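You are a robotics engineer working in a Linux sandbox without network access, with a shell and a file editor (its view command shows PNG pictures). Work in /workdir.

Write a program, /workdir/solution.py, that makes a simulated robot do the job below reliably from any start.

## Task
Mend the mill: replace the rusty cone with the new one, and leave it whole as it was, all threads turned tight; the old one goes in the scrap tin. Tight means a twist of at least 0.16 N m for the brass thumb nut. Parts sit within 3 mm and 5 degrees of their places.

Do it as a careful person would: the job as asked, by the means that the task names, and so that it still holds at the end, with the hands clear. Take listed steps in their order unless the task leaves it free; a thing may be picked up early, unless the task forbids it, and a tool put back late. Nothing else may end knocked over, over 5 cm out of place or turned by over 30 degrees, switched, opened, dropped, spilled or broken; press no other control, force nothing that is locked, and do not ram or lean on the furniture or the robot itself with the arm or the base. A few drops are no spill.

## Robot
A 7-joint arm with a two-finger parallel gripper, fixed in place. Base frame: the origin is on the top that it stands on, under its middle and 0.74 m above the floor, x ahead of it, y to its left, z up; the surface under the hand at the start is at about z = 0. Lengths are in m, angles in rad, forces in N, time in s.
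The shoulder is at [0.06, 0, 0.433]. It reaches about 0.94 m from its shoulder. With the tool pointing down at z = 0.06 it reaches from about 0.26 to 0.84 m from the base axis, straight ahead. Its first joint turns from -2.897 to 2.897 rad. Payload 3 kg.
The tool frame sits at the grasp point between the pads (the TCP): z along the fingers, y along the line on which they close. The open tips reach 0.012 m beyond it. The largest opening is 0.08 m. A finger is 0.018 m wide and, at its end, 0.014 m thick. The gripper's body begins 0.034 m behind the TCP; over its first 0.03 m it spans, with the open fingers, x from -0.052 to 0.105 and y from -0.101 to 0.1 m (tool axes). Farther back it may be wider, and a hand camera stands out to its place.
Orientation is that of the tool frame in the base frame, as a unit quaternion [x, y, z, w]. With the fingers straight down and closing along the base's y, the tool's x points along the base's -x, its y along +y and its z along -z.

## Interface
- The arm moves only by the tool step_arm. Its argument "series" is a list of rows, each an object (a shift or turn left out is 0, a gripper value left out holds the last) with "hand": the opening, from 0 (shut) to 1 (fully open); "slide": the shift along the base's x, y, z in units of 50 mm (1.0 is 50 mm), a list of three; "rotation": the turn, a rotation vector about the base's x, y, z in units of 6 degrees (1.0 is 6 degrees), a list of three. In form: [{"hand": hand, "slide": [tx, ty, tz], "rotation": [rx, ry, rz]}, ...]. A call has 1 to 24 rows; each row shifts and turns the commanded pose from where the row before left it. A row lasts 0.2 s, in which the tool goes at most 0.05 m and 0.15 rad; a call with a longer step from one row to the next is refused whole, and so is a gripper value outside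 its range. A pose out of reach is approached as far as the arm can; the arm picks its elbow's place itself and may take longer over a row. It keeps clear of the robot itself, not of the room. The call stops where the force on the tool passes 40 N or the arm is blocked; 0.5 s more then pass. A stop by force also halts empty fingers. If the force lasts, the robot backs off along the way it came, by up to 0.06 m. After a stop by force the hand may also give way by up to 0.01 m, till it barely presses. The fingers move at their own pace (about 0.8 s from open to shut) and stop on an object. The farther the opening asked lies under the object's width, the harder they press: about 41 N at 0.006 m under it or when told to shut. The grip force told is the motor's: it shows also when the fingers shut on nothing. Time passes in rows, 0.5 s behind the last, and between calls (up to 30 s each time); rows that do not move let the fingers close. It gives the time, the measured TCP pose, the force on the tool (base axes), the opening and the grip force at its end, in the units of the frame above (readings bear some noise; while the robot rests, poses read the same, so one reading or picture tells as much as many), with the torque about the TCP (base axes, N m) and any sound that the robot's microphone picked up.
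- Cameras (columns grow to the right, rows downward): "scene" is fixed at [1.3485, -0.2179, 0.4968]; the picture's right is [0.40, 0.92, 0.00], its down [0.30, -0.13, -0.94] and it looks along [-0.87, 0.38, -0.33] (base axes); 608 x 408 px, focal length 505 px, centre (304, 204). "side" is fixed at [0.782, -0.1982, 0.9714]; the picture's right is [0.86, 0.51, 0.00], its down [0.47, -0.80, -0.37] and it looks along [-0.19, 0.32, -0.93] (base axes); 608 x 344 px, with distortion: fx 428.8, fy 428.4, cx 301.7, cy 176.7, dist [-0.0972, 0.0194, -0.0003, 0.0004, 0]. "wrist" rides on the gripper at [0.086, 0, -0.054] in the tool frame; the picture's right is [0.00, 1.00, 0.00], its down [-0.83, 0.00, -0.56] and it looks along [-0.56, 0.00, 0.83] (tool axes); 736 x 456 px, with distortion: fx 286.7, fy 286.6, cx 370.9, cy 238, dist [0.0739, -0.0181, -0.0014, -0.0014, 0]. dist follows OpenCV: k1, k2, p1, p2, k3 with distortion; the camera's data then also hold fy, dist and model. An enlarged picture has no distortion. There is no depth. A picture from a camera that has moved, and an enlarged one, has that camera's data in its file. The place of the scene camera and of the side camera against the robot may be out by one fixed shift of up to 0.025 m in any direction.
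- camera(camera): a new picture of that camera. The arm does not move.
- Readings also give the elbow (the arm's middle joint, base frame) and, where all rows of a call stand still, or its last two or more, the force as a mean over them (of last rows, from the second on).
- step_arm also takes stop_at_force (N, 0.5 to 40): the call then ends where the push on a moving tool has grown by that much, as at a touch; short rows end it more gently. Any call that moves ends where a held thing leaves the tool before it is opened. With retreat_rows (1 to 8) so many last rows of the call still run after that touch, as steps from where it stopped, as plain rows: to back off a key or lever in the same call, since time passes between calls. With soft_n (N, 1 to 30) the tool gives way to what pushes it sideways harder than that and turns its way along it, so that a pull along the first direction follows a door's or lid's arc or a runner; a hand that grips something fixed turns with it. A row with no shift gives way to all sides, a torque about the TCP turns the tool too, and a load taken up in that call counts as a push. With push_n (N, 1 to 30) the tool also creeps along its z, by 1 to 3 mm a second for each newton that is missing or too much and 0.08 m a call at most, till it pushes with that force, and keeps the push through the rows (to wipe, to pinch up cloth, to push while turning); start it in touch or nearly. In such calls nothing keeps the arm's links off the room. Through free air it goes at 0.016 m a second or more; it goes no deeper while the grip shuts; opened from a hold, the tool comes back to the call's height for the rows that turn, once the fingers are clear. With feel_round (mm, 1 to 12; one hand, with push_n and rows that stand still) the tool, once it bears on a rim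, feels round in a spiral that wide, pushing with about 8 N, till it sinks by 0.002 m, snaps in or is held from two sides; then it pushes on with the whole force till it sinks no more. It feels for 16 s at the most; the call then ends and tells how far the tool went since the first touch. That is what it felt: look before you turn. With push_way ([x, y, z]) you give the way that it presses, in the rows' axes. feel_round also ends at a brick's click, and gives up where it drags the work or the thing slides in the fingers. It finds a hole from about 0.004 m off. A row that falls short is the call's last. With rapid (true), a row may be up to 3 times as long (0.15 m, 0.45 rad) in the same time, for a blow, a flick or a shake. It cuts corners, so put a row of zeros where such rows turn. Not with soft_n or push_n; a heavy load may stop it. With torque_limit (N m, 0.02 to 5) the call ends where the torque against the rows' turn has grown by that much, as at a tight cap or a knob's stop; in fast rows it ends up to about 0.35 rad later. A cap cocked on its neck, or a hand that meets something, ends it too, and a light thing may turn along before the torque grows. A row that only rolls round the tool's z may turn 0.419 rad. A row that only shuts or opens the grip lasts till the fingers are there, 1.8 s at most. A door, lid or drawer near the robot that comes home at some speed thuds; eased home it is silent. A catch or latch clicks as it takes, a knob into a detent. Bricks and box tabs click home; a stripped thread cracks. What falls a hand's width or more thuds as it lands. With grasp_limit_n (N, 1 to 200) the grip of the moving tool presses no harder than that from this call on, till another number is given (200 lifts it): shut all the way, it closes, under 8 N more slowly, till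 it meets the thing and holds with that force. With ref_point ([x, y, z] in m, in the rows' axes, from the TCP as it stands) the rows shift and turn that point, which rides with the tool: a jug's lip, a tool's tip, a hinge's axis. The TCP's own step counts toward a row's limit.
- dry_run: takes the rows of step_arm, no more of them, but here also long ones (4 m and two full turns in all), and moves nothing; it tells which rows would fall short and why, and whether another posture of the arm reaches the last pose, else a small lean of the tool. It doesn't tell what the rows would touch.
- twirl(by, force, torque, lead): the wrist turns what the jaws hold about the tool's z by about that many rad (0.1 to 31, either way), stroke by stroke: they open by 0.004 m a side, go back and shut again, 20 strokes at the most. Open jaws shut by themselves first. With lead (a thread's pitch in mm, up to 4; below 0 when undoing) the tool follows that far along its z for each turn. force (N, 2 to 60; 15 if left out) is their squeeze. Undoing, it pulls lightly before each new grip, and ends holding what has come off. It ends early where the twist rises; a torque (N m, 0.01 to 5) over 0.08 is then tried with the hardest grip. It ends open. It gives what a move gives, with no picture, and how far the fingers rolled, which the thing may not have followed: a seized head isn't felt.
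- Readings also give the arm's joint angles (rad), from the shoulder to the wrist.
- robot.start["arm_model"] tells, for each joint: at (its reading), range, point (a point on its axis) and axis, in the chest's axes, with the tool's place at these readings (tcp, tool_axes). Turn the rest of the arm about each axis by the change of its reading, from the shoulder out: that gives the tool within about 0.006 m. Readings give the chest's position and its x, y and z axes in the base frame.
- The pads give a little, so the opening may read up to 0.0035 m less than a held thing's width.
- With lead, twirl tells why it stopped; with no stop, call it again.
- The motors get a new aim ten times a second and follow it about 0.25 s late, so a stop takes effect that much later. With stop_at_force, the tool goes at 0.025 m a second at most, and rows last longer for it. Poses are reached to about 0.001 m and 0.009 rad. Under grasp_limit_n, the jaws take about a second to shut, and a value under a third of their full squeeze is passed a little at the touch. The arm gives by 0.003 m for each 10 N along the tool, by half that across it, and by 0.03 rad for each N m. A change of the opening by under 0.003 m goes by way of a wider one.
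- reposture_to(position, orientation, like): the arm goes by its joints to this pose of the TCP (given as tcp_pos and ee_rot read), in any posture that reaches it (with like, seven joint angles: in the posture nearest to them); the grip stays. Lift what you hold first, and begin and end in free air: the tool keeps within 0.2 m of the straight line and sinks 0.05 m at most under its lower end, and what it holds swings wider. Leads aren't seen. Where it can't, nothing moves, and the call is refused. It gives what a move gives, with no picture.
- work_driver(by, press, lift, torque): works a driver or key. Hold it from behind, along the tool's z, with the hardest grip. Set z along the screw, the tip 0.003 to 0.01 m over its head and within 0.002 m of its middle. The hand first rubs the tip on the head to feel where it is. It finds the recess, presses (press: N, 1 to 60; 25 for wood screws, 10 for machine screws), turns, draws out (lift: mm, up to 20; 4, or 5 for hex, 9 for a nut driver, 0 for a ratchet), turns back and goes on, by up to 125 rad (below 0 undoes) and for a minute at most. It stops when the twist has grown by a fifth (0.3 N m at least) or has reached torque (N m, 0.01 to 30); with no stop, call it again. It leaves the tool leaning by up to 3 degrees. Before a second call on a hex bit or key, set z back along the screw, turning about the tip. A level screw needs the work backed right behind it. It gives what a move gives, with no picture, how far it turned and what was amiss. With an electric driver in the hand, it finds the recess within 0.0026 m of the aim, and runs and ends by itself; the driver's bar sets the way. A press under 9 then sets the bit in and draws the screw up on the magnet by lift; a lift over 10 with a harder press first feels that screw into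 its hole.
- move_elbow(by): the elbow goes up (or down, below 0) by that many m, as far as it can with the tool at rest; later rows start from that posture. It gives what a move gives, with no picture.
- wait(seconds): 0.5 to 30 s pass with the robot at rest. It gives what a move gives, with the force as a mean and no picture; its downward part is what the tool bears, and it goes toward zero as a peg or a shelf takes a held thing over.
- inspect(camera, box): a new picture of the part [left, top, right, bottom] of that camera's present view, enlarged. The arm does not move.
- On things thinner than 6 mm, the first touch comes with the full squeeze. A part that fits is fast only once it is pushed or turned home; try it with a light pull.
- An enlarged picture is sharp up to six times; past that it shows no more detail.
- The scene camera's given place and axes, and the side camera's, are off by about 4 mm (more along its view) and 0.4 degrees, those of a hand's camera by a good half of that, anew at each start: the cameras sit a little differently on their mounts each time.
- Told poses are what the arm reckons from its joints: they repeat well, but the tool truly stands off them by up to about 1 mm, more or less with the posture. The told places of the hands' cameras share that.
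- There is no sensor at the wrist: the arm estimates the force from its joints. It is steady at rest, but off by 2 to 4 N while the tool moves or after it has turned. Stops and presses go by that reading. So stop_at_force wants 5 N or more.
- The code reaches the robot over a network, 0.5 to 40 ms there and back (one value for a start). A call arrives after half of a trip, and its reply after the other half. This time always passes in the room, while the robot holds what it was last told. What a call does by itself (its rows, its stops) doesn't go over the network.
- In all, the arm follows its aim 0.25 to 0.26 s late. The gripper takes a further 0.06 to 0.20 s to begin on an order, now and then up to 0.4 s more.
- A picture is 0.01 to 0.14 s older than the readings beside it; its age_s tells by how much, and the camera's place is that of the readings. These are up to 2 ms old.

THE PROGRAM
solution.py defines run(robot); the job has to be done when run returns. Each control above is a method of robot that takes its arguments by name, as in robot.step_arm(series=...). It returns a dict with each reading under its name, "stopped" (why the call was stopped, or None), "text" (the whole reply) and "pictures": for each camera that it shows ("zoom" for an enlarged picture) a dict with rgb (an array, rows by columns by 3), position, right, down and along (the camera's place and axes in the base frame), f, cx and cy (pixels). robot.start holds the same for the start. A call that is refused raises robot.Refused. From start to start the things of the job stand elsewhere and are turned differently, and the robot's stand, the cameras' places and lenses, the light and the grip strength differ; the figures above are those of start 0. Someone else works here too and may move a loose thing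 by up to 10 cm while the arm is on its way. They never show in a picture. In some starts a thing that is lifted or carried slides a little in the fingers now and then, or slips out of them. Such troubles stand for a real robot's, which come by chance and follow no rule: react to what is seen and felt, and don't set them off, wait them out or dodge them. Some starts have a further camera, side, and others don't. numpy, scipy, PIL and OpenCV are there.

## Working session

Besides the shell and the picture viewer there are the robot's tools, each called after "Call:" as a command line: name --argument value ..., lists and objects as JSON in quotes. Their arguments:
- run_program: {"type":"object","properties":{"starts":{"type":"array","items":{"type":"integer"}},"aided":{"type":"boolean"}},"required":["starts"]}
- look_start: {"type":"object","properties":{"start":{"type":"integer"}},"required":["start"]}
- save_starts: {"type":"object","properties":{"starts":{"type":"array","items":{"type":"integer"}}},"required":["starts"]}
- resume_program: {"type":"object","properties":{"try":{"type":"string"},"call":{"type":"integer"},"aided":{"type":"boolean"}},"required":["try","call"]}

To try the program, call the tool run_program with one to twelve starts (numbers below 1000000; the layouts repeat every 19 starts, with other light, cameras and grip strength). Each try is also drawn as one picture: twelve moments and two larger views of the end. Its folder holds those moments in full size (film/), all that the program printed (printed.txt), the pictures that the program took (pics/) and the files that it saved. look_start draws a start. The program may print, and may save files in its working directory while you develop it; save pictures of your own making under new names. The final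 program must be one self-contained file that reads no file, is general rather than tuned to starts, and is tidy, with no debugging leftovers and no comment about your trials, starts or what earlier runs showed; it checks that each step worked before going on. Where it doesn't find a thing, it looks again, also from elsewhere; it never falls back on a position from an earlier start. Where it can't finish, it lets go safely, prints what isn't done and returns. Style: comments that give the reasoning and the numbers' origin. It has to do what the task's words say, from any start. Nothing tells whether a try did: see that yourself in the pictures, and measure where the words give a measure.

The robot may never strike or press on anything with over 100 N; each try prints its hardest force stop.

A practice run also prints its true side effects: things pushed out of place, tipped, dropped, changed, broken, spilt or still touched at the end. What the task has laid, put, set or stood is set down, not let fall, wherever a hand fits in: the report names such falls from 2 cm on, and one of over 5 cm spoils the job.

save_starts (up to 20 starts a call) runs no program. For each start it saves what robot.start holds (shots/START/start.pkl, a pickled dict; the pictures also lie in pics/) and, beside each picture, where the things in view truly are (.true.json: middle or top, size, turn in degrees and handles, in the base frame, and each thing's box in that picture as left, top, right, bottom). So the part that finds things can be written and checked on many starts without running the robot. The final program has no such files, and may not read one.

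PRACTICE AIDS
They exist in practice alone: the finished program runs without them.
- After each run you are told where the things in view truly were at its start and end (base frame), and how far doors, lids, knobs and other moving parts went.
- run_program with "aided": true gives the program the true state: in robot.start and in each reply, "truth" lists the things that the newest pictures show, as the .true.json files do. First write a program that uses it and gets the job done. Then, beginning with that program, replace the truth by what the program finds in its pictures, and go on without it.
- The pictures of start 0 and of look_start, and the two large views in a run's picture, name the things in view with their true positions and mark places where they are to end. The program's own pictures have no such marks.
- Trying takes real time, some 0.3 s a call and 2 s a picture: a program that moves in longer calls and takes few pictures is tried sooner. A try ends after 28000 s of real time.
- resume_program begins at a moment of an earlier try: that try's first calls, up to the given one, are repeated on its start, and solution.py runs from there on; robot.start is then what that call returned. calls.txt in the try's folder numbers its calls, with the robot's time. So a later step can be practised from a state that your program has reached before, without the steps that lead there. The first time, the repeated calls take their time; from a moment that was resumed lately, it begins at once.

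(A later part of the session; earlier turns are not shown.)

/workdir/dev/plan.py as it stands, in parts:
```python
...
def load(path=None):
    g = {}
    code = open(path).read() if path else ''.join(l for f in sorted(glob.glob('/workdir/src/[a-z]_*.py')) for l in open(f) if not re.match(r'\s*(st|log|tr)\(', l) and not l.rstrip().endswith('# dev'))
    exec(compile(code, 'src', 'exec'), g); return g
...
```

View /workdir/runs/092_start10015/film.png

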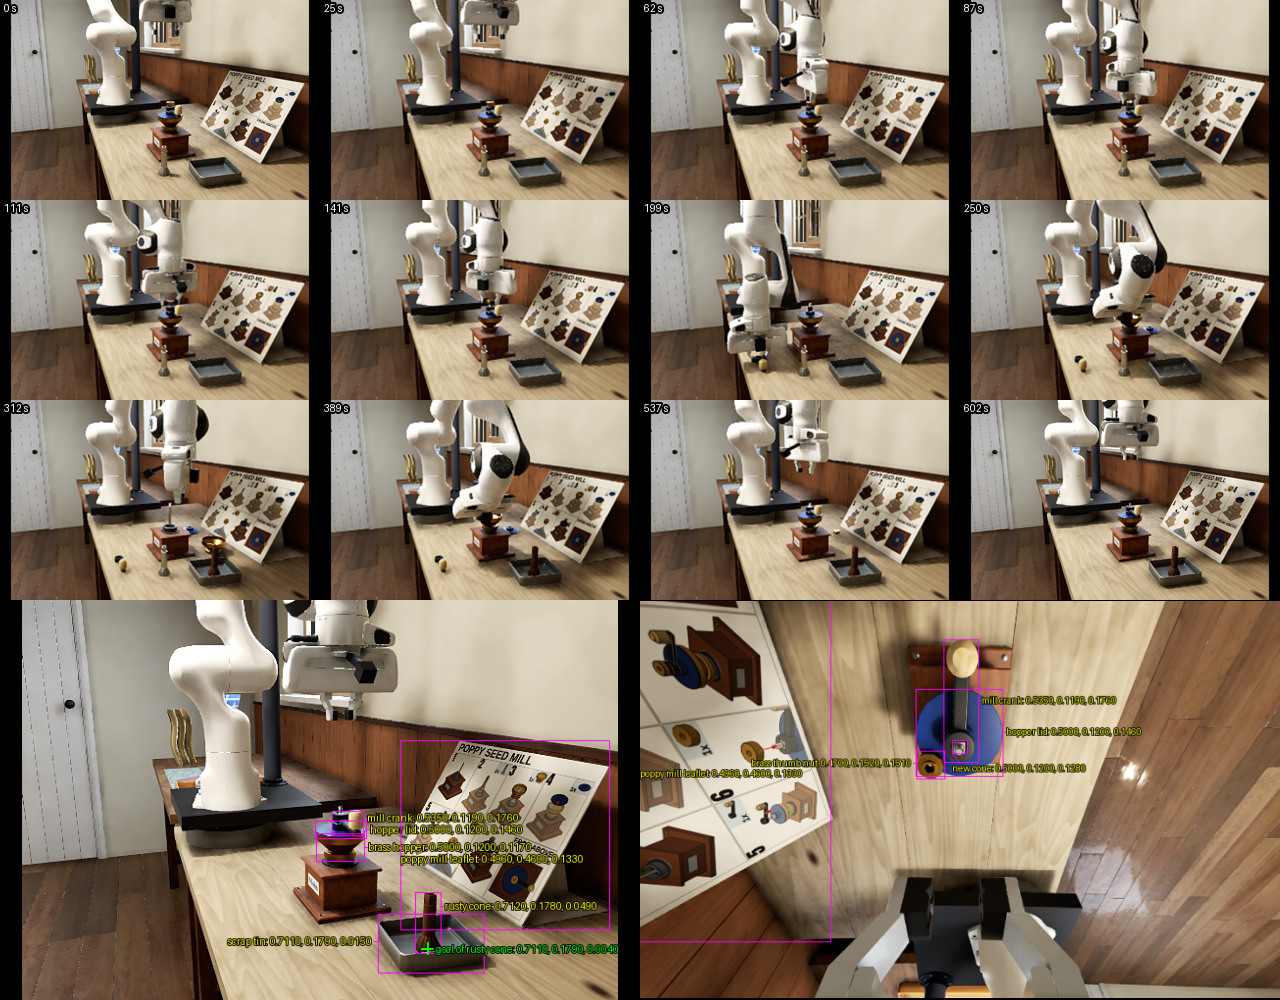

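```bash
cd /workdir && tail -60 runs/092_start10015/calls.txt | tr '\n' ';' ; ls runs/092_start10015/pics | tail -24 | tr '\n' ' '; sed -n 640,762p src/h_job.py
```

```text
280 501.7 s step_arm;281 503.0 s step_arm;282 507.5 s step_arm;283 508.6 s step_arm;284 510.5 s step_arm;285 510.5 s inspect;286 511.9 s step_arm;287 511.9 s inspect;288 515.0 s step_arm;289 520.3 s step_arm;290 522.0 s step_arm;291 523.1 s step_arm;292 524.8 s step_arm;293 524.8 s inspect;294 527.1 s step_arm;295 527.1 s inspect;296 529.5 s step_arm;297 529.5 s inspect;298 531.5 s step_arm;299 533.4 s step_arm;300 533.4 s inspect;301 537.3 s step_arm;302 537.3 s inspect;303 542.6 s step_arm;304 543.9 s step_arm;305 545.5 s reposture_to;306 546.1 s step_arm;307 546.1 s inspect;308 553.2 s step_arm;309 554.9 s step_arm;310 555.6 s step_arm;311 558.1 s step_arm;312 558.1 s inspect;313 559.4 s step_arm;314 559.4 s inspect;315 560.2 s step_arm;316 563.1 s step_arm;317 563.8 s step_arm;318 564.5 s step_arm;319 565.2 s step_arm;320 566.6 s step_arm;321 570.9 s step_arm;322 576.3 s step_arm;323 579.6 s step_arm;324 581.3 s step_arm;325 582.0 s step_arm;326 582.7 s step_arm;327 583.4 s step_arm;328 584.1 s step_arm;329 586.8 s step_arm;330 588.4 s step_arm;331 589.6 s step_arm;332 590.4 s step_arm;333 591.2 s step_arm;334 592.1 s step_arm;335 594.9 s step_arm;336 595.5 s step_arm;337 598.8 s step_arm;338 599.7 s step_arm;339 602.2 s step_arm;316_zoom.json 316_zoom.png 318_zoom.json 318_zoom.png 330_zoom.json 330_zoom.png 332_zoom.json 332_zoom.png 338_zoom.json 338_zoom.png 340_zoom.json 340_zoom.png 342_zoom.json 342_zoom.png 345_zoom.json 345_zoom.png 348_zoom.json 348_zoom.png 353_zoom.json 353_zoom.png 358_zoom.json 358_zoom.png 360_zoom.json 360_zoom.png                 self.let_go(seat)
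                return True
            felt = arm.p[2]
            arm.feel_round(10)
            st(arm, 'feel'); log('   above seat %.4f' % (arm.p[2] - height))
        arm.line(at(above, arm.p[2] + 0.002), yaw, speed=0.02)
        return False

    def height_of(self, part):
        """The height of the foot of the topmost part, felt with a finger tip on each side of the spindle."""
        arm, top, middle = self.arm, part.seat + part.height, self.kin.bearing(self.mill) - ROLLS[1]
        arm.move(at(arm.aim, max(arm.aim[2], top + 0.03)), speed=0.05)
        arm.move(at(self.mill, top + 0.03), middle + wrap(self.mill_yaw - middle, np.pi / 2), 0.0)
        arm.fingers(0.022)      # the square's corners pass between the tips, and the 0.03 m knobs don't
        arm.touch(top + TIPS - 0.006)
        height = part.seat + arm.p[2] - TIPS - top
        st(arm, 'top'); log('   above seat %.4f' % (height - part.seat), part.name)
        arm.move(arm.aim + UP * 0.002, speed=0.02)
        return height

    def square_cone(self):
        """The cone turns freely. Pinch its square, which stands out of the lid, to face the crank's way."""
        arm = self.arm
        yaw = arm.yaw + wrap(self.mill_yaw - arm.yaw, np.pi / 2)
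        for askew in (0.0, 0.5, -0.5):      # pads that meet the corners don't turn it
            arm.roll(yaw + askew - arm.yaw)
            flats = abs(arm.fingers(0, 20) - 0.013) < 0.0012        # the square reads 13 mm over its flats
            st(arm, 'square'); tr(arm, 'new cone')
            if flats:
                arm.roll(yaw - arm.yaw, pace=0.2)
            arm.fingers(0.024)
            if flats:
                return True
        return False

    def mount(self):
        """Put the held part on its seat, and make sure that it is there."""
        part = self.hold.part
        if not self.thread(part.seat):
            return False
        # 5 degrees and 3 mm are allowed; the limits below leave room for the error of the measurement.
        if part is self.crank:
            # Its black arm hardly shows against the shaded lid, so look from all sides, with the tips over its knob.
            above, outline = at(self.mill, 0.22), np.vstack(part.hulls())
            self.arm.move(above, speed=0.05)
            pictures = self.all_round(above, lambda: self.eyes.zoom(outline, 0.01, finest=1700))
            part.yaw = best_yaw(pictures, CRANK_ARM, self.mill + UP * part.seat, *self.mill_yaw + deg([-30, 30]))
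            log('   crank yaw', np.degrees(wrap(part.yaw - self.mill_yaw))); tr(self.arm, 'crank')
            return abs(wrap(part.yaw - self.mill_yaw)) < deg(3.5) and abs(self.height_of(part) - part.seat) < 0.002
        # The lid lies right only on a seated hopper, and the square shows only on a seated cone.
        return part is not self.lid or (abs(self.height_of(part) - part.seat) < 0.002 and self.square_cone())

    def build(self):
        """Put the parts on the spindle. What doesn't seat comes off again, with the part that it sits on."""
        stack, level = [self.new, self.hopper, self.lid, self.crank], 0
        for _ in range(14):     # the four parts, and five setbacks
            if self.carry(stack[level], self.mount):
                level += 1
                if level == len(stack):
                    return
                continue
            say("the", stack[level].name, "did not seat")
            self.carry(stack[level], self.park)
            if level > 1:
                level -= 1
                self.carry(stack[level], self.park)
        raise Trouble("the %s does not seat" % stack[level].name)

    def nut_is_free(self):
        """Try the gripped nut with a light pull: 3 mm of the arm's give are 10 N."""
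        arm, start, height = self.arm, self.arm.aim, self.arm.p[2]
        arm.line(at(start, height + 0.003), speed=0.01)
        st(arm, 'pull')
        if arm.p[2] > height + 0.002:
            return True
        arm.line(start, speed=0.02)
        return False

    def grip_nut(self, foot, roll, squeeze):
        """Take a new grip on the nut, whose foot is at that height, with the last joint at `roll`."""
        arm = self.arm
        arm.fingers(0.038)      # 4 mm clear of it on each side
        arm.roll(self.kin.bearing(self.mill) - roll - arm.yaw)
        arm.move(at(self.mill, foot + self.nut.grip.point[2]), speed=0.03)
        arm.settle(arm.aim, 0.001)
        if abs(arm.fingers(0, squeeze) - self.nut.grip.width) > 0.003:
            raise Trouble("the fingers did not find the nut")

    def unscrew(self, foot):
        """Turn off the nut, whose foot is at that height, stroke by stroke, and end holding it."""
        arm, nut = self.arm, self.nut
        for stroke in range(14):        # its six turns are nine strokes; only the first needs the hardest grip
            self.grip_nut(foot, ROLLS[0], 30 if stroke else HARDEST)
            arm.roll(STROKE, LEAD)
            foot = min(foot + LEAD, NUT_REST)
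            if foot > NUT_REST - 0.001 and self.nut_is_free():
                arm.fingers(0)
                self.take(Hold(nut, 0.0))
                return
        raise Trouble("the nut did not come off")

    def screw_on(self):
        """Set the nut on the spindle and run it down with a grip of 15 N, which slips at some 0.2 N m."""
        arm, nut = self.arm, self.nut
        for _ in range(3):
            if self.carry(nut, lambda: self.thread(NUT_REST)):
                break
            self.carry(nut, self.park)
        else:
            raise Trouble("the nut does not go on the spindle")
        foot = NUT_REST
        for _ in range(3):
            while foot > self.tight - LEAD / 2:
                self.grip_nut(max(foot, self.tight), ROLLS[2], 15)
                arm.roll(-STROKE, -LEAD, pace=0.3)
                foot -= LEAD
            arm.fingers(0.038)
            foot = self.height_of(nut)
            if foot < self.tight + PITCH / 2:
                return
        raise Trouble("the nut does not run down the thread")

    def tighten(self):
```

```bash
cd /workdir && python - <<'E'
import cv2,json,numpy as np
d='runs/092_start10015/pics/'
ts=[]
for n in (338,340,342,345,348,353,358,360):
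    im=cv2.imread(d+'%d_zoom.png'%n); j=json.load(open(d+'%d_zoom.json'%n)); print(n,im.shape,np.round(j['position'],3))
    s=340/max(im.shape[:2]); im=cv2.resize(im,None,fx=s,fy=s); im=np.pad(im,((0,342-im.shape[0]),(0,342-im.shape[1]),(0,0))); ts.append(im)
cv2.imwrite('m.png',np.vstack([np.hstack(ts[:4]),np.hstack(ts[4:])]))
E
sed -n 1,500p src/h_job.py | grep -v "^\s*\(st\|log\|tr\)(" | sed -n 135,480p
```

```text
338 (454, 736, 3) [0.328 0.294 0.384]
340 (454, 736, 3) [0.383 0.156 0.384]
342 (454, 736, 3) [0.474 0.273 0.384]
345 (454, 736, 3) [0.65  0.367 0.353]
348 (454, 736, 3) [0.473 0.044 0.353]
353 (454, 736, 3) [0.164 0.39  0.354]
358 (454, 736, 3) [0.415 0.228 0.166]
360 (454, 736, 3) [0.415 0.228 0.101]

    # ----- Finding things -----

    def find_mill(self):
        """Its blue lid marks it. Look round from where the hand is, then from over other parts of the table."""
        arm = self.arm
        for place in [arm.aim] + [at(self.kin.shoulder + 0.5 * heading(way), LOOKOUT) for way in (0, 0.7, -0.7)]:
            pictures, centre = self.all_round(place, self.eyes.look), at(place, self.lid.seat)
            for foot, _ in sightings(pictures, LID_EDGES[::3], upright(0), centre, reach=0.55, step=0.004, cap=30):
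                self.mill = at(foot, 0)
                arm.move(at(foot, arm.aim[2]), self.wound(arm.yaw, foot))
                if self.calibrate(TALL + 0.01):
                    return
                arm.move(at(foot, LOOKOUT))
        raise Trouble("the mill was not found")

    def calibrate(self, height):
        """Look at the mill from all sides at this height; this fixes its axis and the camera's error."""
        outline = ring(self.mill + UP * self.lid.seat, 0.046), ring(self.mill + UP * 0.19, 0.015)
        views = self.views + self.all_round(at(self.mill, height), lambda: self.eyes.zoom(np.vstack(outline), 0.012))
        axis = self.eyes.calibrate(views, self.mill + UP * self.nut.seat, self.mill + UP * self.lid.seat)
        if axis is None:
            return False
        self.views = views
        self.mill = self.body.foot = at(axis, 0)
        self.mill_yaw = best_yaw(self.views[:3], CRANK_ARM, self.mill + UP * self.crank.seat)
        for part in self.parts[:5]:
            part.foot, part.yaw = self.mill + UP * part.seat, self.mill_yaw
        return True

    def blanked(self, pictures, but=None):
        """The pictures without the things whose places are known. The tin stays, as things may lie in it."""
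        for picture in pictures:
            for hull in [hull for part in self.others(but) if part is not self.tin for hull in part.hulls()]:
                picture.blank(hull)
        return pictures

    def standing(self, part, pictures, centre, reach):
        """Likely poses (foot, axes) of the tin or of a standing cone on the table, best first."""
        # The tin is large and pale against the wood; a cone's bore is small, and black in bright steel.
        edges, step, cap = (TIN_OUTLINE, 0.006, 20) if part is self.tin else (CONE_BORE[::2], 0.002, 120)
        found = sightings(pictures, edges, upright(part.turns), centre, reach, step, cap, count=30)
        return [pose for pose in found if self.table.lookup(self.table.top, pose[0])][:2]

    def survey(self):
        """Find and measure the mill, map the table, and find the tin and the new cone on it."""
        self.find_mill()
        pictures = self.all_round(at(self.mill, LOOKOUT), self.eyes.look)
        self.body.yaw = best_yaw(pictures, BODY_EDGES, self.mill, high=np.pi / 2)
        self.table = Table(self.mill, self.blanked(pictures))
        for part in (self.tin, self.new):
            for foot, axes in self.standing(part, pictures, self.mill, 0.48)[:1]:
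                part.foot, part.yaw = foot, yaw_of(axes)
            self.find(part, lambda: self.glance(part), self.mill)
        self.table.update([self.tin, self.new])
        self.travel(self.mill, self.kin.bearing(self.mill) - ROLLS[1])
        self.arm.fingers(0.05)
        # Near views, with the tips just over the knob, fix the axis to under 1 mm.
        if not any(self.calibrate(height) for height in (0.215, 0.225, 0.235)):
            raise Trouble("the mill could not be measured")

    def close_look(self, part, place, pictures, reach=0.03, hints=()):
        """The pose of the part at that place, in a list, from the pictures and three more; empty if it isn't there."""
        slanted = self.attempt(lambda: self.orbit(place)) or []
        if place[2] < 0.05:     # it isn't on the mill
            self.blanked(slanted, part)
        found = locate(pictures + slanted, part.shape, place, reach, sink=0.0035, hints=hints)
        # A part shows some 0.7 of its outline, the mirroring cone 0.5 or more; other things mostly match less.
        return [(foot, axes) for share, foot, axes in found[:1] if share > (0.48 if part is self.new else 0.53)]

    def on_mill(self, part, pictures):
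        """Poses of a part that has fallen back onto the mill. On the spindle it is in reach of the usual grip."""
        foot = self.mill + UP * (NUT_REST if part is self.nut else part.seat)
        if part is self.hopper:
            yield from self.close_look(part, foot, pictures)
        if not (part is self.new and self.in_mill(self.rusty)):
            yield foot, turn(UP * (best_yaw(pictures, CRANK_ARM, foot) if part is self.crank else part.yaw))
        if part.shape is CONE_SHAPE and not self.in_mill(self.hopper):
            yield from self.close_look(part, at(foot, BOX_TOP), pictures, 0.06)

    def whereabouts(self, part, place):
        """Poses at which a part lost near `place` may be. When they are used up, it looks again from farther off."""
        # Circles of 0.15 m round a lattice of 0.2 m leave no gaps. The arm reaches the table from 0.26 to 0.84 m.
        steps = [i * heading(0) + j * heading(np.pi / 3) for i, j in product(range(-2, 3), repeat=2)]
        centres, seen = at(place, 0) + 0.2 * np.array(sorted(steps, key=np.linalg.norm)), []
        nearest = np.linalg.norm(centres - self.mill, axis=1).argmin()
        for index, centre in enumerate(centres):
            distance = np.linalg.norm((centre - self.kin.shoulder)[:2])
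            on_table = self.table.lookup(self.table.signed(self.table.top), centre) > -0.05
            if not (on_table and 0.2 < distance < 0.9 and np.linalg.norm(centre - self.mill) < 0.5):
                continue
            pictures = self.all_round(at(self.stand_over(centre), 0.33), lambda: self.eyes.zoom(ring(centre, 0.15), 0))
            if part is self.tin:
                yield from self.standing(part, self.blanked(pictures, part), centre, 0.15)
                continue
            if index == nearest:
                yield from self.on_mill(part, pictures)
            for share, foot, axes in locate(self.blanked(pictures, part), part.shape, centre, 0.15, sink=0.012)[:3]:
                middle = foot + axes @ part.shape.middle
                # A place that has had its close look gets another only if it matches clearly better from here.
                if share > max([0.47] + [old + 0.1 for other, old in seen if np.linalg.norm(middle - other) < 0.025]):
                    seen.append((middle, share))
                    ground = at(middle, TIN_FLOOR * self.in_tin(middle))
                    for pose in self.close_look(part, ground, pictures, hints=[(foot, axes)]):
                        yield pose
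                        seen.pop()      # it is there, but the hand failed: look at it anew from the next place

    def find(self, part, confirm, place=None):
        """Try `confirm` with the part where it was last seen, then wherever it may be, till that gives True.

        A part that has fallen over is first stood up, and one that no grip can get at is first pushed into the clear.
        The rusty cone is left alone if it has fallen into the tin.
        """
        last_yaw = part.yaw
        for tries in range(10):
            if part.foot is not None:
                if self.attempt(confirm):
                    return
                place = part.foot
            say("looking for the", part.name)
            for foot, axes in self.whereabouts(part, place):
                stands = axes[2, 2] > np.cos(deg(5))
                if stands and not part.turns:       # a round part's turn doesn't show: keep the one last known
                    axes = axes @ turn(UP * (last_yaw - yaw_of(axes)))
                part.foot, part.yaw = foot, yaw_of(axes)
                if part is self.rusty and self.in_tin(foot + axes @ part.shape.middle):
                    return
                if stands and self.attempt(confirm):
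                    return
                if part is self.tin or stands and self.in_mill(part):
                    continue
                if self.rescue(part, foot, axes) or self.attempt(lambda: self.shove(part, foot, axes)):
                    # Look at it anew; but what still can't be taken after six tries may be something else.
                    if part.foot is not None or tries < 6:
                        place = self.arm.aim
                        break
            else:
                break
        part.foot = None
        raise Trouble("the %s was not found in a pose in which it can be taken" % part.name)

    def glance(self, part):
        """Look at a thing from above; True if it is where it is taken to be."""
        self.stand_over(part.foot)
        return self.eyes.check(part, 0.015)

    # ----- Picking up and setting down -----

    def roomiest(self, hold, foot, options, solids):
        """Of these (yaw, cost) for the hand with the part at `foot`, the best for room and for the joints; or None.

        25 mm of room and 0.6 rad of margin are enough, and count alike; a unit of cost weighs as 2 mm.
        """
        ranked = []
        for yaw, cost in options:
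            yaw = self.wound(yaw, foot)
            room, ease = self.judge(hold, foot, yaw, solids)
            if ease:
                ranked.append((min(room, 0.025) + 0.04 * min(ease, 0.6) - 0.002 * cost, yaw))
        return max(ranked)[1] if ranked else None

    def way_to_grip(self, hold, foot, yaw, solids):
        """The hand's yaw for taking a part in that pose: the usual one if it has room, else the roomiest; or None."""
        if hold.part.turns:
            options = [(yaw + turned, turned / 2) for turned in (0, np.pi)]
        else:
            cost = 8 if hold.part.twist else 3      # taken again as it was before, it can go back turned as it was
            options = [(yaw - hold.part.twist + turned, turned and cost) for turned in np.arange(24) * deg(15)]
        return self.roomiest(hold, foot, options, solids)

    def pick(self, part, lean):
        """Take the part from where it is taken to be. False if it isn't there, or if the hand has no room."""
        arm, hold, mounted = self.arm, Hold(part, lean), self.in_mill(part)
        solids = self.solids(part, not mounted)
        yaw = self.way_to_grip(hold, part.foot, part.yaw, solids)
        if yaw is None:
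            return False
        self.travel(hold.tcp(part.foot, yaw), yaw, lean)
        arm.fingers(hold.opening)
        # Loose things get moved, so look on the way down: from 0.1 m, then with the tips just clear of it.
        for above, span in () if mounted else ((0.1, 0.012), (0.035, 0.004)):
            arm.move(hold.tcp(part.foot, yaw) + UP * above, yaw, speed=0.1)
            seen = part.yaw
            if not self.eyes.check(part, span):
                return False
            yaw += part.yaw - seen
            if not self.judge(hold, part.foot, yaw, solids)[1]:
                return False
        hold.twist = part.twist = wrap(part.yaw - yaw)
        if not self.grasp(hold, hold.tcp(part.foot, yaw), yaw):
            return False
        if mounted and part is self.nut and not self.nut_is_free():     # on the spindle it may have caught the thread
            self.unscrew(NUT_REST)
        return True

    def grasp(self, hold, tcp, yaw, aside=0.0):
        """Come down round the part, or by way of `aside`, and shut the fingers.

        False if they land on something, or read more than the pads' give of 3 mm off the part's width.
        """
        arm = self.arm
        arm.move(tcp + aside + UP * 0.035, yaw, speed=0.1)
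        arm.settle(arm.aim, 0.001)
        if arm.touch(tcp[2], force=8, speed=0.015):
            if arm.p[2] > tcp[2] + 0.006:       # half of the grip's depth
                return False
            tcp = at(tcp, arm.p[2] + 0.002)
        if np.any(aside):
            arm.line(tcp, speed=0.02)
        arm.settle(tcp)
        if abs(arm.fingers(0) - hold.width) > min(0.003, hold.width / 2):
            arm.fingers(hold.opening)
            return False
        self.take(hold)
        return True

    def take(self, hold):
        self.hold, hold.part.foot = hold, None
        self.arm.take(hold.part)

    def rescues(self, part, foot, axes):
        """Ways (yaw, hold when taken, hold when set down) to stand up a part in any pose; the best first.

        The fingers close along the level line about which it has tipped, so leaning the hand back stands it up.
        """
        way, count, plans = np.arctan2(axes[1, 2], axes[0, 2]), 2, []
        if abs(axes[2, 2]) > np.cos(deg(7)):        # upright or upside down: any level line will do
            way, count = yaw_of(axes), 4 if part.turns else 12
        leans, solids = deg(np.arange(-70, 81, 2.5)), self.solids(part)
        ground = BOX_TOP if foot[2] + (part.shape.points @ axes[2]).min() > 0.07 else 0.0
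        for yaw in self.wound(way + np.arange(count) * 2 * np.pi / count, foot):
            tilt, local = np.arctan2(axes[:, 2] @ heading(yaw), axes[2, 2]), turn(-UP * yaw) @ axes
            twist = yaw_of(turn([0, -tilt, 0]) @ local)     # the part's turn against the hand, once it stands
            grip = part.spare_grip(tilt, twist)
            point = turn([0, tilt, 0]) @ grip.point
            point[2] = max(point[2], ground + CORNER - foot[2])
            hull = part.shape.points @ local.T - point
            for lean in leans[np.abs(wrap(leans - tilt - grip.lean)) <= grip.slack]:
                body = HAND[:, :3] @ hand_axes(0, lean).T
                if np.any(np.linalg.norm(hull[:, None] - body, axis=-1) < HAND[:, 3]):      # it would land on the part
                    continue
                first = Hold(part, lean, grip._replace(point=point))
                room, ease = self.judge(first, foot, yaw, solids)
                for last in leans if ease else ():
                    swing, after = turn([0, last - lean, 0]), wrap(tilt + last - lean)
                    height, left = max(-(hull @ swing[2]).min(), CORNER), abs(after)
                    rights = left < part.shape.rights
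                    # It has to fall upright. Failing that it is only moved to a clear place or, if overturned, set
                    # on its side; then its gripped end goes lowest, so that it hasn't far to fall.
                    rests = last == lean or abs(left - np.pi / 2) < deg(25) and abs(tilt) > deg(135) and height < 0.05
                    if (rights or rests) and headroom(height, last) > 0:
                        then = Hold(part, last, grip._replace(point=at(swing @ point, height)), twist)
                        then.hangs, then.tilt = np.linalg.norm(hull, axis=1).max(), 0.0 if rights else after
                        # The tilt that is left counts most; odd leans, little room and strained joints 0.3 each.
                        cost = left + (not rights) + 0.15 * (abs(lean - part.grip.lean) + abs(last - part.grip.lean))
                        plans.append((cost - 15 * min(room, 0.02) - 0.5 * min(ease, 0.6), yaw, first, then))
        return [plan[1:] for plan in sorted(plans, key=lambda plan: plan[0])]

    def rescue(self, part, foot, axes):
        """Take a part that leans, lies or is hemmed in, and stand it in a clear place. False if no grip has room."""
        arm, tried = self.arm, []
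        for yaw, first, then in self.rescues(part, foot, axes):
            # Finding a place is slow, so only eight ways are tried, and none much like another.
            if len(tried) == 8 or any(abs(then.lean - lean) < deg(8) and abs(yaw - way) < 0.1 for way, lean in tried):
                continue
            tried.append((yaw, then.lean))
            # What can't be stood up at once is given a quarter turn as well, for a better chance the next time.
            wish = self.wound(yaw + np.pi / 2, foot) if then.tilt else yaw
            if self.parking_place(then, wish):
                break
        else:
            return False

        def take():
            tcp = first.tcp(foot, yaw)
            self.travel(tcp, yaw, first.lean)
            arm.fingers(first.opening + 0.006)
            arm.move(tcp + UP * 0.06, speed=0.1)
            overhangs = part is self.hopper and abs(axes[2, 2]) < 0.7       # the lying hopper's rim: enter by its mouth
            return self.grasp(then, tcp, yaw, overhangs * 0.01 * at(axes[:, 2], 0))

        part.foot = None
        if not self.attempt(take):
            return True
        outward = at(foot - self.mill, 0)
        if 0.06 < np.linalg.norm(outward) < 0.12:       # its edge may lie under the board that tops the box
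            arm.move(arm.aim + 0.012 * (outward / np.linalg.norm(outward) + UP), speed=0.03)
        self.park(wish)
        # Out along the fingers, as far as the arm reaches: the part may lean on them.
        arm.line(arm.aim - BACK * arm.R[:, 2], speed=0.03)
        return True

    def shoves(self, part, points):
        """Ways (TCPs along the stroke, yaw, lean) to push the part with these corners into the clear; best first."""
        table, solids, middle, ranked = self.table, self.solids(part), at(points.mean(0), 0), []
        for way, length in product(map(heading, self.body.yaw + np.arange(36) * deg(10)), (0.07, 0.035, 0.02)):
            before, *after = [table.clearance(points + step * way, 0, solids) for step in np.linspace(0, length, 4)]
            goal, across = middle + length * way, np.cross(UP, way)
            # It may slide along what it lies against, within the map's 4 mm, but has to end on open wood.
            if min(after) > min(before, 0.005) - 0.004 and table.lookup(table.room, goal) > 0.03:
                merit = length + min(after[-1], 0.05) + 0.3 * min(np.linalg.norm(goal - self.mill), 0.2)
                merit -= 0.3 * np.linalg.norm(goal - self.within_reach(goal))
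                # The fingers are 0.01 m thick to their middle, and come down 0.01 m behind it.
                steps = np.linspace(-0.02, length - 0.01, 3) + ((points - middle) @ way).min()
                # A push off its middle turns it more than it moves it, but that too gets it away from a wall.
                for side, share in [(across, 0.0), *product((across, -across), (0.4, 0.8))]:
                    start = middle + side * share * ((points - middle) @ side).max()
                    ranked.append((merit - 0.06 * share, start + np.outer(steps, way)))
        itself = [Solid(x, y, 0.0, z) for x, y, z in points[::3]]
        # The tips pass just over the table, or else over the mill's plate.
        heights = [height for height in CORNER + np.array([0.002, 0.012]) if height < points[:, 2].max() + 0.005]
        poses = product(heights, self.kin.bearing(middle) - np.linspace(*ROLLS[::2], 17), deg([0, 25, -25, 45, -45]))
        poses = [pose for pose in poses if self.kin.posture(middle + UP * pose[0], *pose[1:]) is not None]
        poses.sort(key=lambda pose: (pose[0], abs(pose[2])))        # low and upright is best
        strokes = np.array([stroke for _, stroke in sorted(ranked, key=lambda plan: -plan[0])]).reshape(-1, 3, 3)
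        rooms = [table.clearance(*hand_balls(strokes[:, 0] + UP * height, yaw, lean, 0.0), solids + itself, 0.4)
                 for height, yaw, lean in poses]
        for index, pose in np.argwhere(np.transpose(rooms) > 0.002)[:1500]:     # judging more would take minutes
            height, yaw, lean = poses[pose]
            hold = Hold(part, lean, Grip(UP * height, 0.0, 0.0))
            if all(self.judge(hold, place, yaw, solids)[1] for place in strokes[index][::-1]):
                yield strokes[index] + UP * height, yaw, lean

    def shove(self, part, foot, axes):
        """Push a part along the table with the shut fingers. False if there is no room for that."""
        arm, plans = self.arm, self.shoves(part, foot + part.shape.points @ axes.T) if foot[2] < 0.06 else []
        for stroke, yaw, lean in plans:
            part.foot = None
            self.travel(stroke[0], yaw, lean)
            arm.fingers(0, 15)
            arm.move(stroke[0] + UP * 0.06, speed=0.1)
            if not arm.touch(stroke[0][2], force=8, speed=0.015):
                arm.line(stroke[-1], speed=0.02, eased=False, stop_at_force=10)
            return True
        return False

    def let_go(self, height):
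        """Open the fingers round a part that stands at this height, and note where it does."""
        arm, part = self.arm, self.hold.part
        # The touch overshoots by 1 mm, which can put the tips on the ground; they would scrape on it as they open.
        arm.line(at(arm.aim, arm.p[2] + 0.001), speed=0.01)
        part.foot, part.yaw = at(self.hold.foot(arm.p, arm.yaw), height), arm.yaw + self.hold.twist
        arm.fingers(self.hold.opening)

    def set_down(self, foot, yaw, early=0.005):
        """Stand the held part there, with the hand at that yaw. False if it bears too high by more than `early`."""
```

View /workdir/m.png

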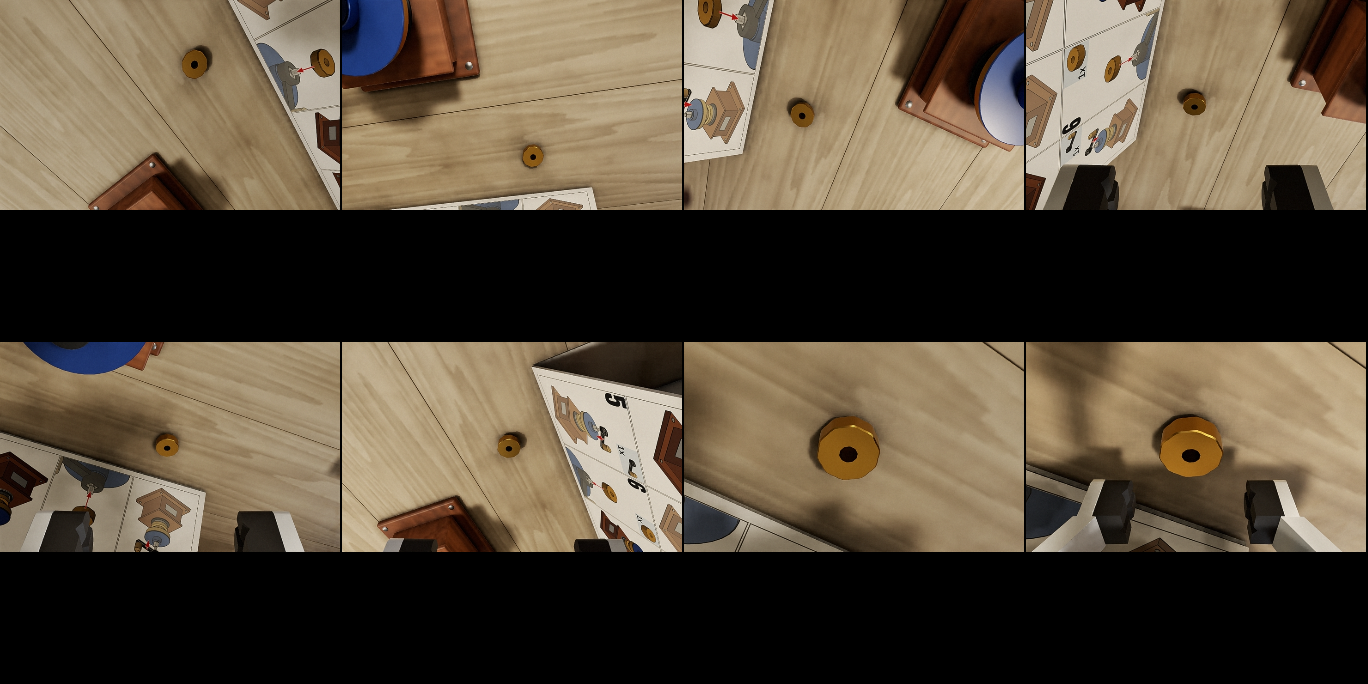

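```bash
cd /workdir && grep -n "def thread" -A42 src/h_job.py; sed -n '/^class Arm/,$p' src/b_arm.py | grep -v "^\s*\(st\|log\|tr\)("; grep -n "NUT_REST\|SPINDLE\|PITCH\|^LEAD\|^STROKE" src/[a-g]*.py src/h_job.py | head -12; sed -n 165,195p src/e_parts.py
```

```text
620:    def thread(self, seat):
621-        """Lower the held part down the spindle till its foot bears at that height, and let go. False if it sticks."""
622-        arm, hold, part = self.arm, self.hold, self.hold.part
623-        # It goes back turned as it was; a round part may be turned otherwise if the hand then has much more room.
624-        turns = np.arange(part.turns or 24) * 2 * np.pi / (part.turns or 24)
625-        options = [(self.mill_yaw - hold.twist + turned, 8 * bool(turned and not part.turns)) for turned in turns]
626-        yaw = self.roomiest(hold, at(self.mill, seat), options, self.solids(part, mill=False))
627-        if yaw is None:
628-            return False
629-        above, height = hold.tcp(at(self.mill, SPINDLE_TOP + part.depth + 0.003), yaw), seat + hold.grip[2]
630-        self.travel(above, yaw, hold.lean)
631-        arm.move(above, speed=0.08)
632-        arm.settle(above)
633-        felt = np.inf
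634-        for _ in range(4):
635-            if arm.p[2] < height + 0.005 or not arm.touch(height + 0.004, force=7, speed=0.008):
636-                arm.touch(height - 0.008)
637-            st(arm, 'lower'); log('   above seat %.4f' % (arm.p[2] - height))
638-            # A part that has slid down in the fingers is seated with the hand still high: it sinks no more.
639-            if arm.p[2] < height + 0.0015 or felt - 0.0015 < arm.p[2] < height + part.depth - 0.003:
640-                self.let_go(seat)
641-                return True
642-            felt = arm.p[2]
643-            arm.feel_round(10)
644-            st(arm, 'feel'); log('   above seat %.4f' % (arm.p[2] - height))
645-        arm.line(at(above, arm.p[2] + 0.002), yaw, speed=0.02)
646-        return False
647-
648-    def height_of(self, part):
649-        """The height of the foot of the topmost part, felt with a finger tip on each side of the spindle."""
650-        arm, top, middle = self.arm, part.seat + part.height, self.kin.bearing(self.mill) - ROLLS[1]
651-        arm.move(at(arm.aim, max(arm.aim[2], top + 0.03)), speed=0.05)
652-        arm.move(at(self.mill, top + 0.03), middle + wrap(self.mill_yaw - middle, np.pi / 2), 0.0)
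653-        arm.fingers(0.022)      # the square's corners pass between the tips, and the 0.03 m knobs don't
654-        arm.touch(top + TIPS - 0.006)
655-        height = part.seat + arm.p[2] - TIPS - top
656-        st(arm, 'top'); log('   above seat %.4f' % (height - part.seat), part.name)
657-        arm.move(arm.aim + UP * 0.002, speed=0.02)
658-        return height
659-
660-    def square_cone(self):
661-        """The cone turns freely. Pinch its square, which stands out of the lid, to face the crank's way."""
662-        arm = self.arm
class Arm:
    """Moves to absolute poses. The robot takes shifts of its commanded pose, so that is tracked here."""

    def __init__(self, robot):
        self.robot, self.kin = robot, Kinematics(robot.start)
        self.holding, self.least_gap = None, 0.0
        self.read(robot.start)
        self.sync()

    def read(self, reply):
        self.reply = reply
        self.p = np.array(reply["tcp_pos"])
        self.R = Rotation.from_quat(reply["ee_rot"]).as_matrix()
        self.q = np.array(reply["joint angles"])
        self.gap = reply["finger_gap"]
        return reply

    def sync(self):
        """Take the measured pose for the commanded one, as the robot does after a stop."""
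        self.aim, self.aim_R = self.p.copy(), self.R
        guess = self.q[0] + self.q[2] * np.cos(self.q[1]) - self.q[6]
        self.yaw = guess + wrap(np.arctan2(-self.R[0, 1], self.R[1, 1]) - guess)
        self.lean = np.arctan2(self.R[2, 0], -self.R[2, 2])

    def send(self, poses, **options):
        """Run through the poses (place, axes), a row each. True if the last one was reached."""
        rows = []
        for p, R in poses:      # a row's units are 50 mm and 6 degrees, and a call takes 24 rows
            rows.append({"slide": ((p - self.aim) / 0.05).tolist(),
                         "rotation": (turn_of(R @ self.aim_R.T) / deg(6)).tolist()})
            self.aim, self.aim_R = p, R
        stopped = False
        for first in range(0, len(rows), 24):
            reply = self.read(self.robot.step_arm(series=rows[first:first + 24], **options))
            stopped = bool(reply["stopped"]) or "out of reach" in reply["text"]
            if stopped:
                break
        # Poses are reached to about 1 mm and 0.009 rad; four times that is a miss.
        off = np.linalg.norm(self.p - self.aim) > 0.004 or np.linalg.norm(turn_of(self.R @ self.aim_R.T)) > 0.04
        if stopped or off:
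            self.sync()
        self.check_hold()
        return not (stopped or off)

    def take(self, part):
        """The fingers hold the part now, and have lost it once they close to less than `least_gap`.

        A part may slide to a thinner place and still be held: a cone's square reads 13 mm, the edge of the hopper's
        rim 1 mm. The bare spindle, which the fingers can shut on when a part has slid out, reads 7 mm.
        """
        self.holding, self.least_gap = part, 0.01 if self.gap > 0.01 else 0.0005

    def check_hold(self):
        if self.holding and (self.gap < self.least_gap or "left the tool" in (self.reply["stopped"] or "")):
            part, self.holding = self.holding, None
            raise Dropped("the %s slipped out of the fingers" % part.name)

    def line(self, p, yaw=None, lean=None, speed=0.15, eased=True, **options):
        """One straight move; eased moves start and end gently. True if it arrived."""
        p = np.array(p, float)
        start, end = np.r_[self.aim, self.yaw, self.lean], np.r_[p, self.yaw, self.lean]
        end[3:] = [old if new is None else new for old, new in zip(end[3:], (yaw, lean))]
        way, askew = end - start, turn_of(self.aim_R @ hand_axes(*start[3:]).T)     # a stop can leave the hand askew
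        # A row lasts 0.2 s and may turn 0.15 rad; an eased move peaks at pi / 2 of its mean pace.
        angle = np.linalg.norm(way[3:]) + np.linalg.norm(askew)
        rows = max(np.linalg.norm(way[:3]) / min(0.2 * speed, 0.03), angle / 0.085, 1)
        share = np.linspace(0, 1, int(np.ceil(rows)) + 1)[1:]
        if eased:
            share = (1 - np.cos(np.pi * share)) / 2
        steps = start + share[:, None] * way
        self.yaw, self.lean = end[3:]
        poses = [(step[:3], turn((1 - done) * askew) @ hand_axes(*step[3:])) for done, step in zip(share, steps)]
        return self.send(poses, **options)

    def move(self, p, yaw=None, lean=None, speed=0.15):
        """A straight move through free air, which has to arrive."""
        yaw, lean = self.yaw if yaw is None else yaw, self.lean if lean is None else lean
        for _ in range(3):
            if self.line(p, yaw, lean, speed):
                return
            if any(words in (self.reply["stopped"] or "") for words in ("force", "on something")):
                raise Blocked("the arm met something on its way")
            if self.p[2] > 0.24:        # a new posture may sink the tool by 0.05 m, and the mill is 0.19 m tall
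                self.raise_elbow(0.0)
        raise Blocked("the arm cannot reach %s" % np.round(p, 3))

    def raise_elbow(self, slack=0.5):
        """The elbow wanders as the hand travels. Bring it back up once a joint is `slack` off its proper angle."""
        q = self.kin.posture(self.aim, self.yaw, self.lean)
        if q is None or np.abs(q - self.q).max() <= slack:
            return
        yaw, lean, aim = self.yaw, self.lean, self.aim
        orientation = Rotation.from_matrix(hand_axes(yaw, lean)).as_quat()
        try:
            self.read(self.robot.reposture_to(position=aim.tolist(), orientation=orientation.tolist(), like=q.tolist()))
        except self.robot.Refused:
            return
        self.sync()
        self.check_hold()
        self.line(aim, yaw, lean)

    def settle(self, p, tolerance=0.0005):
        """Friction leaves the TCP up to 1 mm off its aim; nudge it till it is near enough."""
        p = np.array(p, float)
        for _ in range(4):
            error = p - self.p
            if np.linalg.norm(error[:2]) < tolerance and abs(error[2]) < 0.0008:
                break
            self.aim = p - 0.6 * error
            self.send([(p, self.aim_R)])

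    def touch(self, z, force=5.0, speed=0.005):
        """Down to z or to a touch; True at a touch. At 5 mm/s the 0.25 s lag of a stop costs about 1 mm.

        The force is estimated with an error of 2 to 4 N, which can stop the hand in free air.
        So a touch counts only once it repeats at the same height.
        """
        last = np.inf
        for _ in range(5):
            if self.line(at(self.aim, z), speed=speed, eased=False, stop_at_force=force):
                return False
            if self.p[2] > last - 0.0006:
                break
            last, speed = self.p[2], min(speed, 0.008)
        return True

    def feel_round(self, push):
        """Press straight down with `push` N and let the robot feel for the hole within 4 mm."""
        self.read(self.robot.step_arm(series=[{}] * 3, push_n=push, push_way=[0, 0, -1], feel_round=4))
        self.sync()
        self.check_hold()

    def roll(self, angle, rise=0.0, pace=0.4, **options):
        """Turn the upright hand about its own axis, in rows of `pace` rad (0.419 are allowed)."""
        share = np.linspace(0, 1, int(np.ceil(abs(angle) / pace)) + 1)[1:]
        poses = [(self.aim + UP * rise * s, turn(UP * angle * s) @ self.aim_R) for s in share]
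        self.yaw += angle
        return self.send(poses, **options)

    def fingers(self, gap, squeeze=HARDEST):
        """Open or shut the fingers towards that gap; gives the gap at which they stopped."""
        self.holding = None
        self.read(self.robot.step_arm(series=[{"hand": float(np.clip(gap / 0.08, 0, 1))}], grasp_limit_n=squeeze))
        return self.gap
src/e_parts.py:9:SPINDLE_TOP = 0.185
src/e_parts.py:10:NUT_REST = 0.182        # the foot of the loose nut, where it rests on the thread's start
src/e_parts.py:13:PITCH = 0.00125         # the spindle's thread is an M8
src/e_parts.py:179:            (0, 0, 0.005, SPINDLE_TOP)]
src/h_job.py:8:STROKE = ROLLS[0] - ROLLS[2]            # how far one grip turns the nut
src/h_job.py:9:LEAD = PITCH * STROKE / (2 * np.pi)     # and how far that moves it along the spindle
src/h_job.py:71:        height = max(0.245, SPINDLE_TOP + 0.008 + hangs)
src/h_job.py:208:        foot = self.mill + UP * (NUT_REST if part is self.nut else part.seat)
src/h_job.py:330:            self.unscrew(NUT_REST)
src/h_job.py:629:        above, height = hold.tcp(at(self.mill, SPINDLE_TOP + part.depth + 0.003), yaw), seat + hold.grip[2]
src/h_job.py:734:            foot = min(foot + LEAD, NUT_REST)
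src/h_job.py:735:            if foot > NUT_REST - 0.001 and self.nut_is_free():
        return foot + turn(UP * yaw) @ self.grip

    def foot(self, tcp, yaw):
        return tcp - turn(UP * yaw) @ self.grip


def make_parts():
    """The mill's five parts from the top down, then the new cone, the tin and the mill's body."""
    # Each grip keeps the finger tips 1.5 mm or more off what lies below.
    # The hopper is wider than the hand opens. Its rim is pinched, with a lean that keeps the palm off the spindle.
    # A cone is held by its round shaft, as deep as the palm allows over the spindle.
    cone = [(0, 0, 0.01, 0.09), (0, 0, 0.018, 0.027)], CONE_BORE, CONE_SHAPE, Grip(UP * 0.075, 0.018, 0.034)
    crank = [(0, 0, 0.015, 0.016), (0.026, 0, 0.011, 0.005), (0.046, 0, 0.011, 0.005), (0.072, 0, 0.013, 0.04)]
    body = [(0, 0, 0.002, 0.012, (0.075, 0.075)), (0, 0, 0.002, BOX_TOP + 0.002, (0.059, 0.059)),
            (0, 0, 0.005, SPINDLE_TOP)]
    knob = Grip(UP * 0.014, 0.029, 0.045)       # the nut and the crank's hub are alike in size
    return (Part("nut", [(0, 0, 0.015, 0.016)], NUT_EDGES, NUT_SHAPE, knob, seat=0.174),
            Part("crank", crank, CRANK_HUB + CRANK_ARM, CRANK_SHAPE, knob, turns=1, seat=0.157),
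            Part("lid", [(0, 0, 0.015, 0.023), (0, 0, 0.046, 0.009)], LID_EDGES, LID_SHAPE,
                 Grip(UP * 0.023, 0.029, 0.048, slack=deg(16)), seat=0.134),
            Part("hopper", [(0, 0, 0.044, 0.047)], HOPPER_EDGES, HOPPER_SHAPE,
                 Grip(np.array([0.0018, -0.0425, 0.0475]), 0.004, 0.016, deg(45), deg(21)), seat=0.093),
            Part("rusty cone", *cone, seat=0.083),
            Part("new cone", *cone, seat=0.083),
            Part("tin", [(0, 0, 0.004, 0.03, (0.063, 0.053))], TIN_EDGES, turns=2),
            Part("mill", body, BODY_EDGES, turns=4))
```

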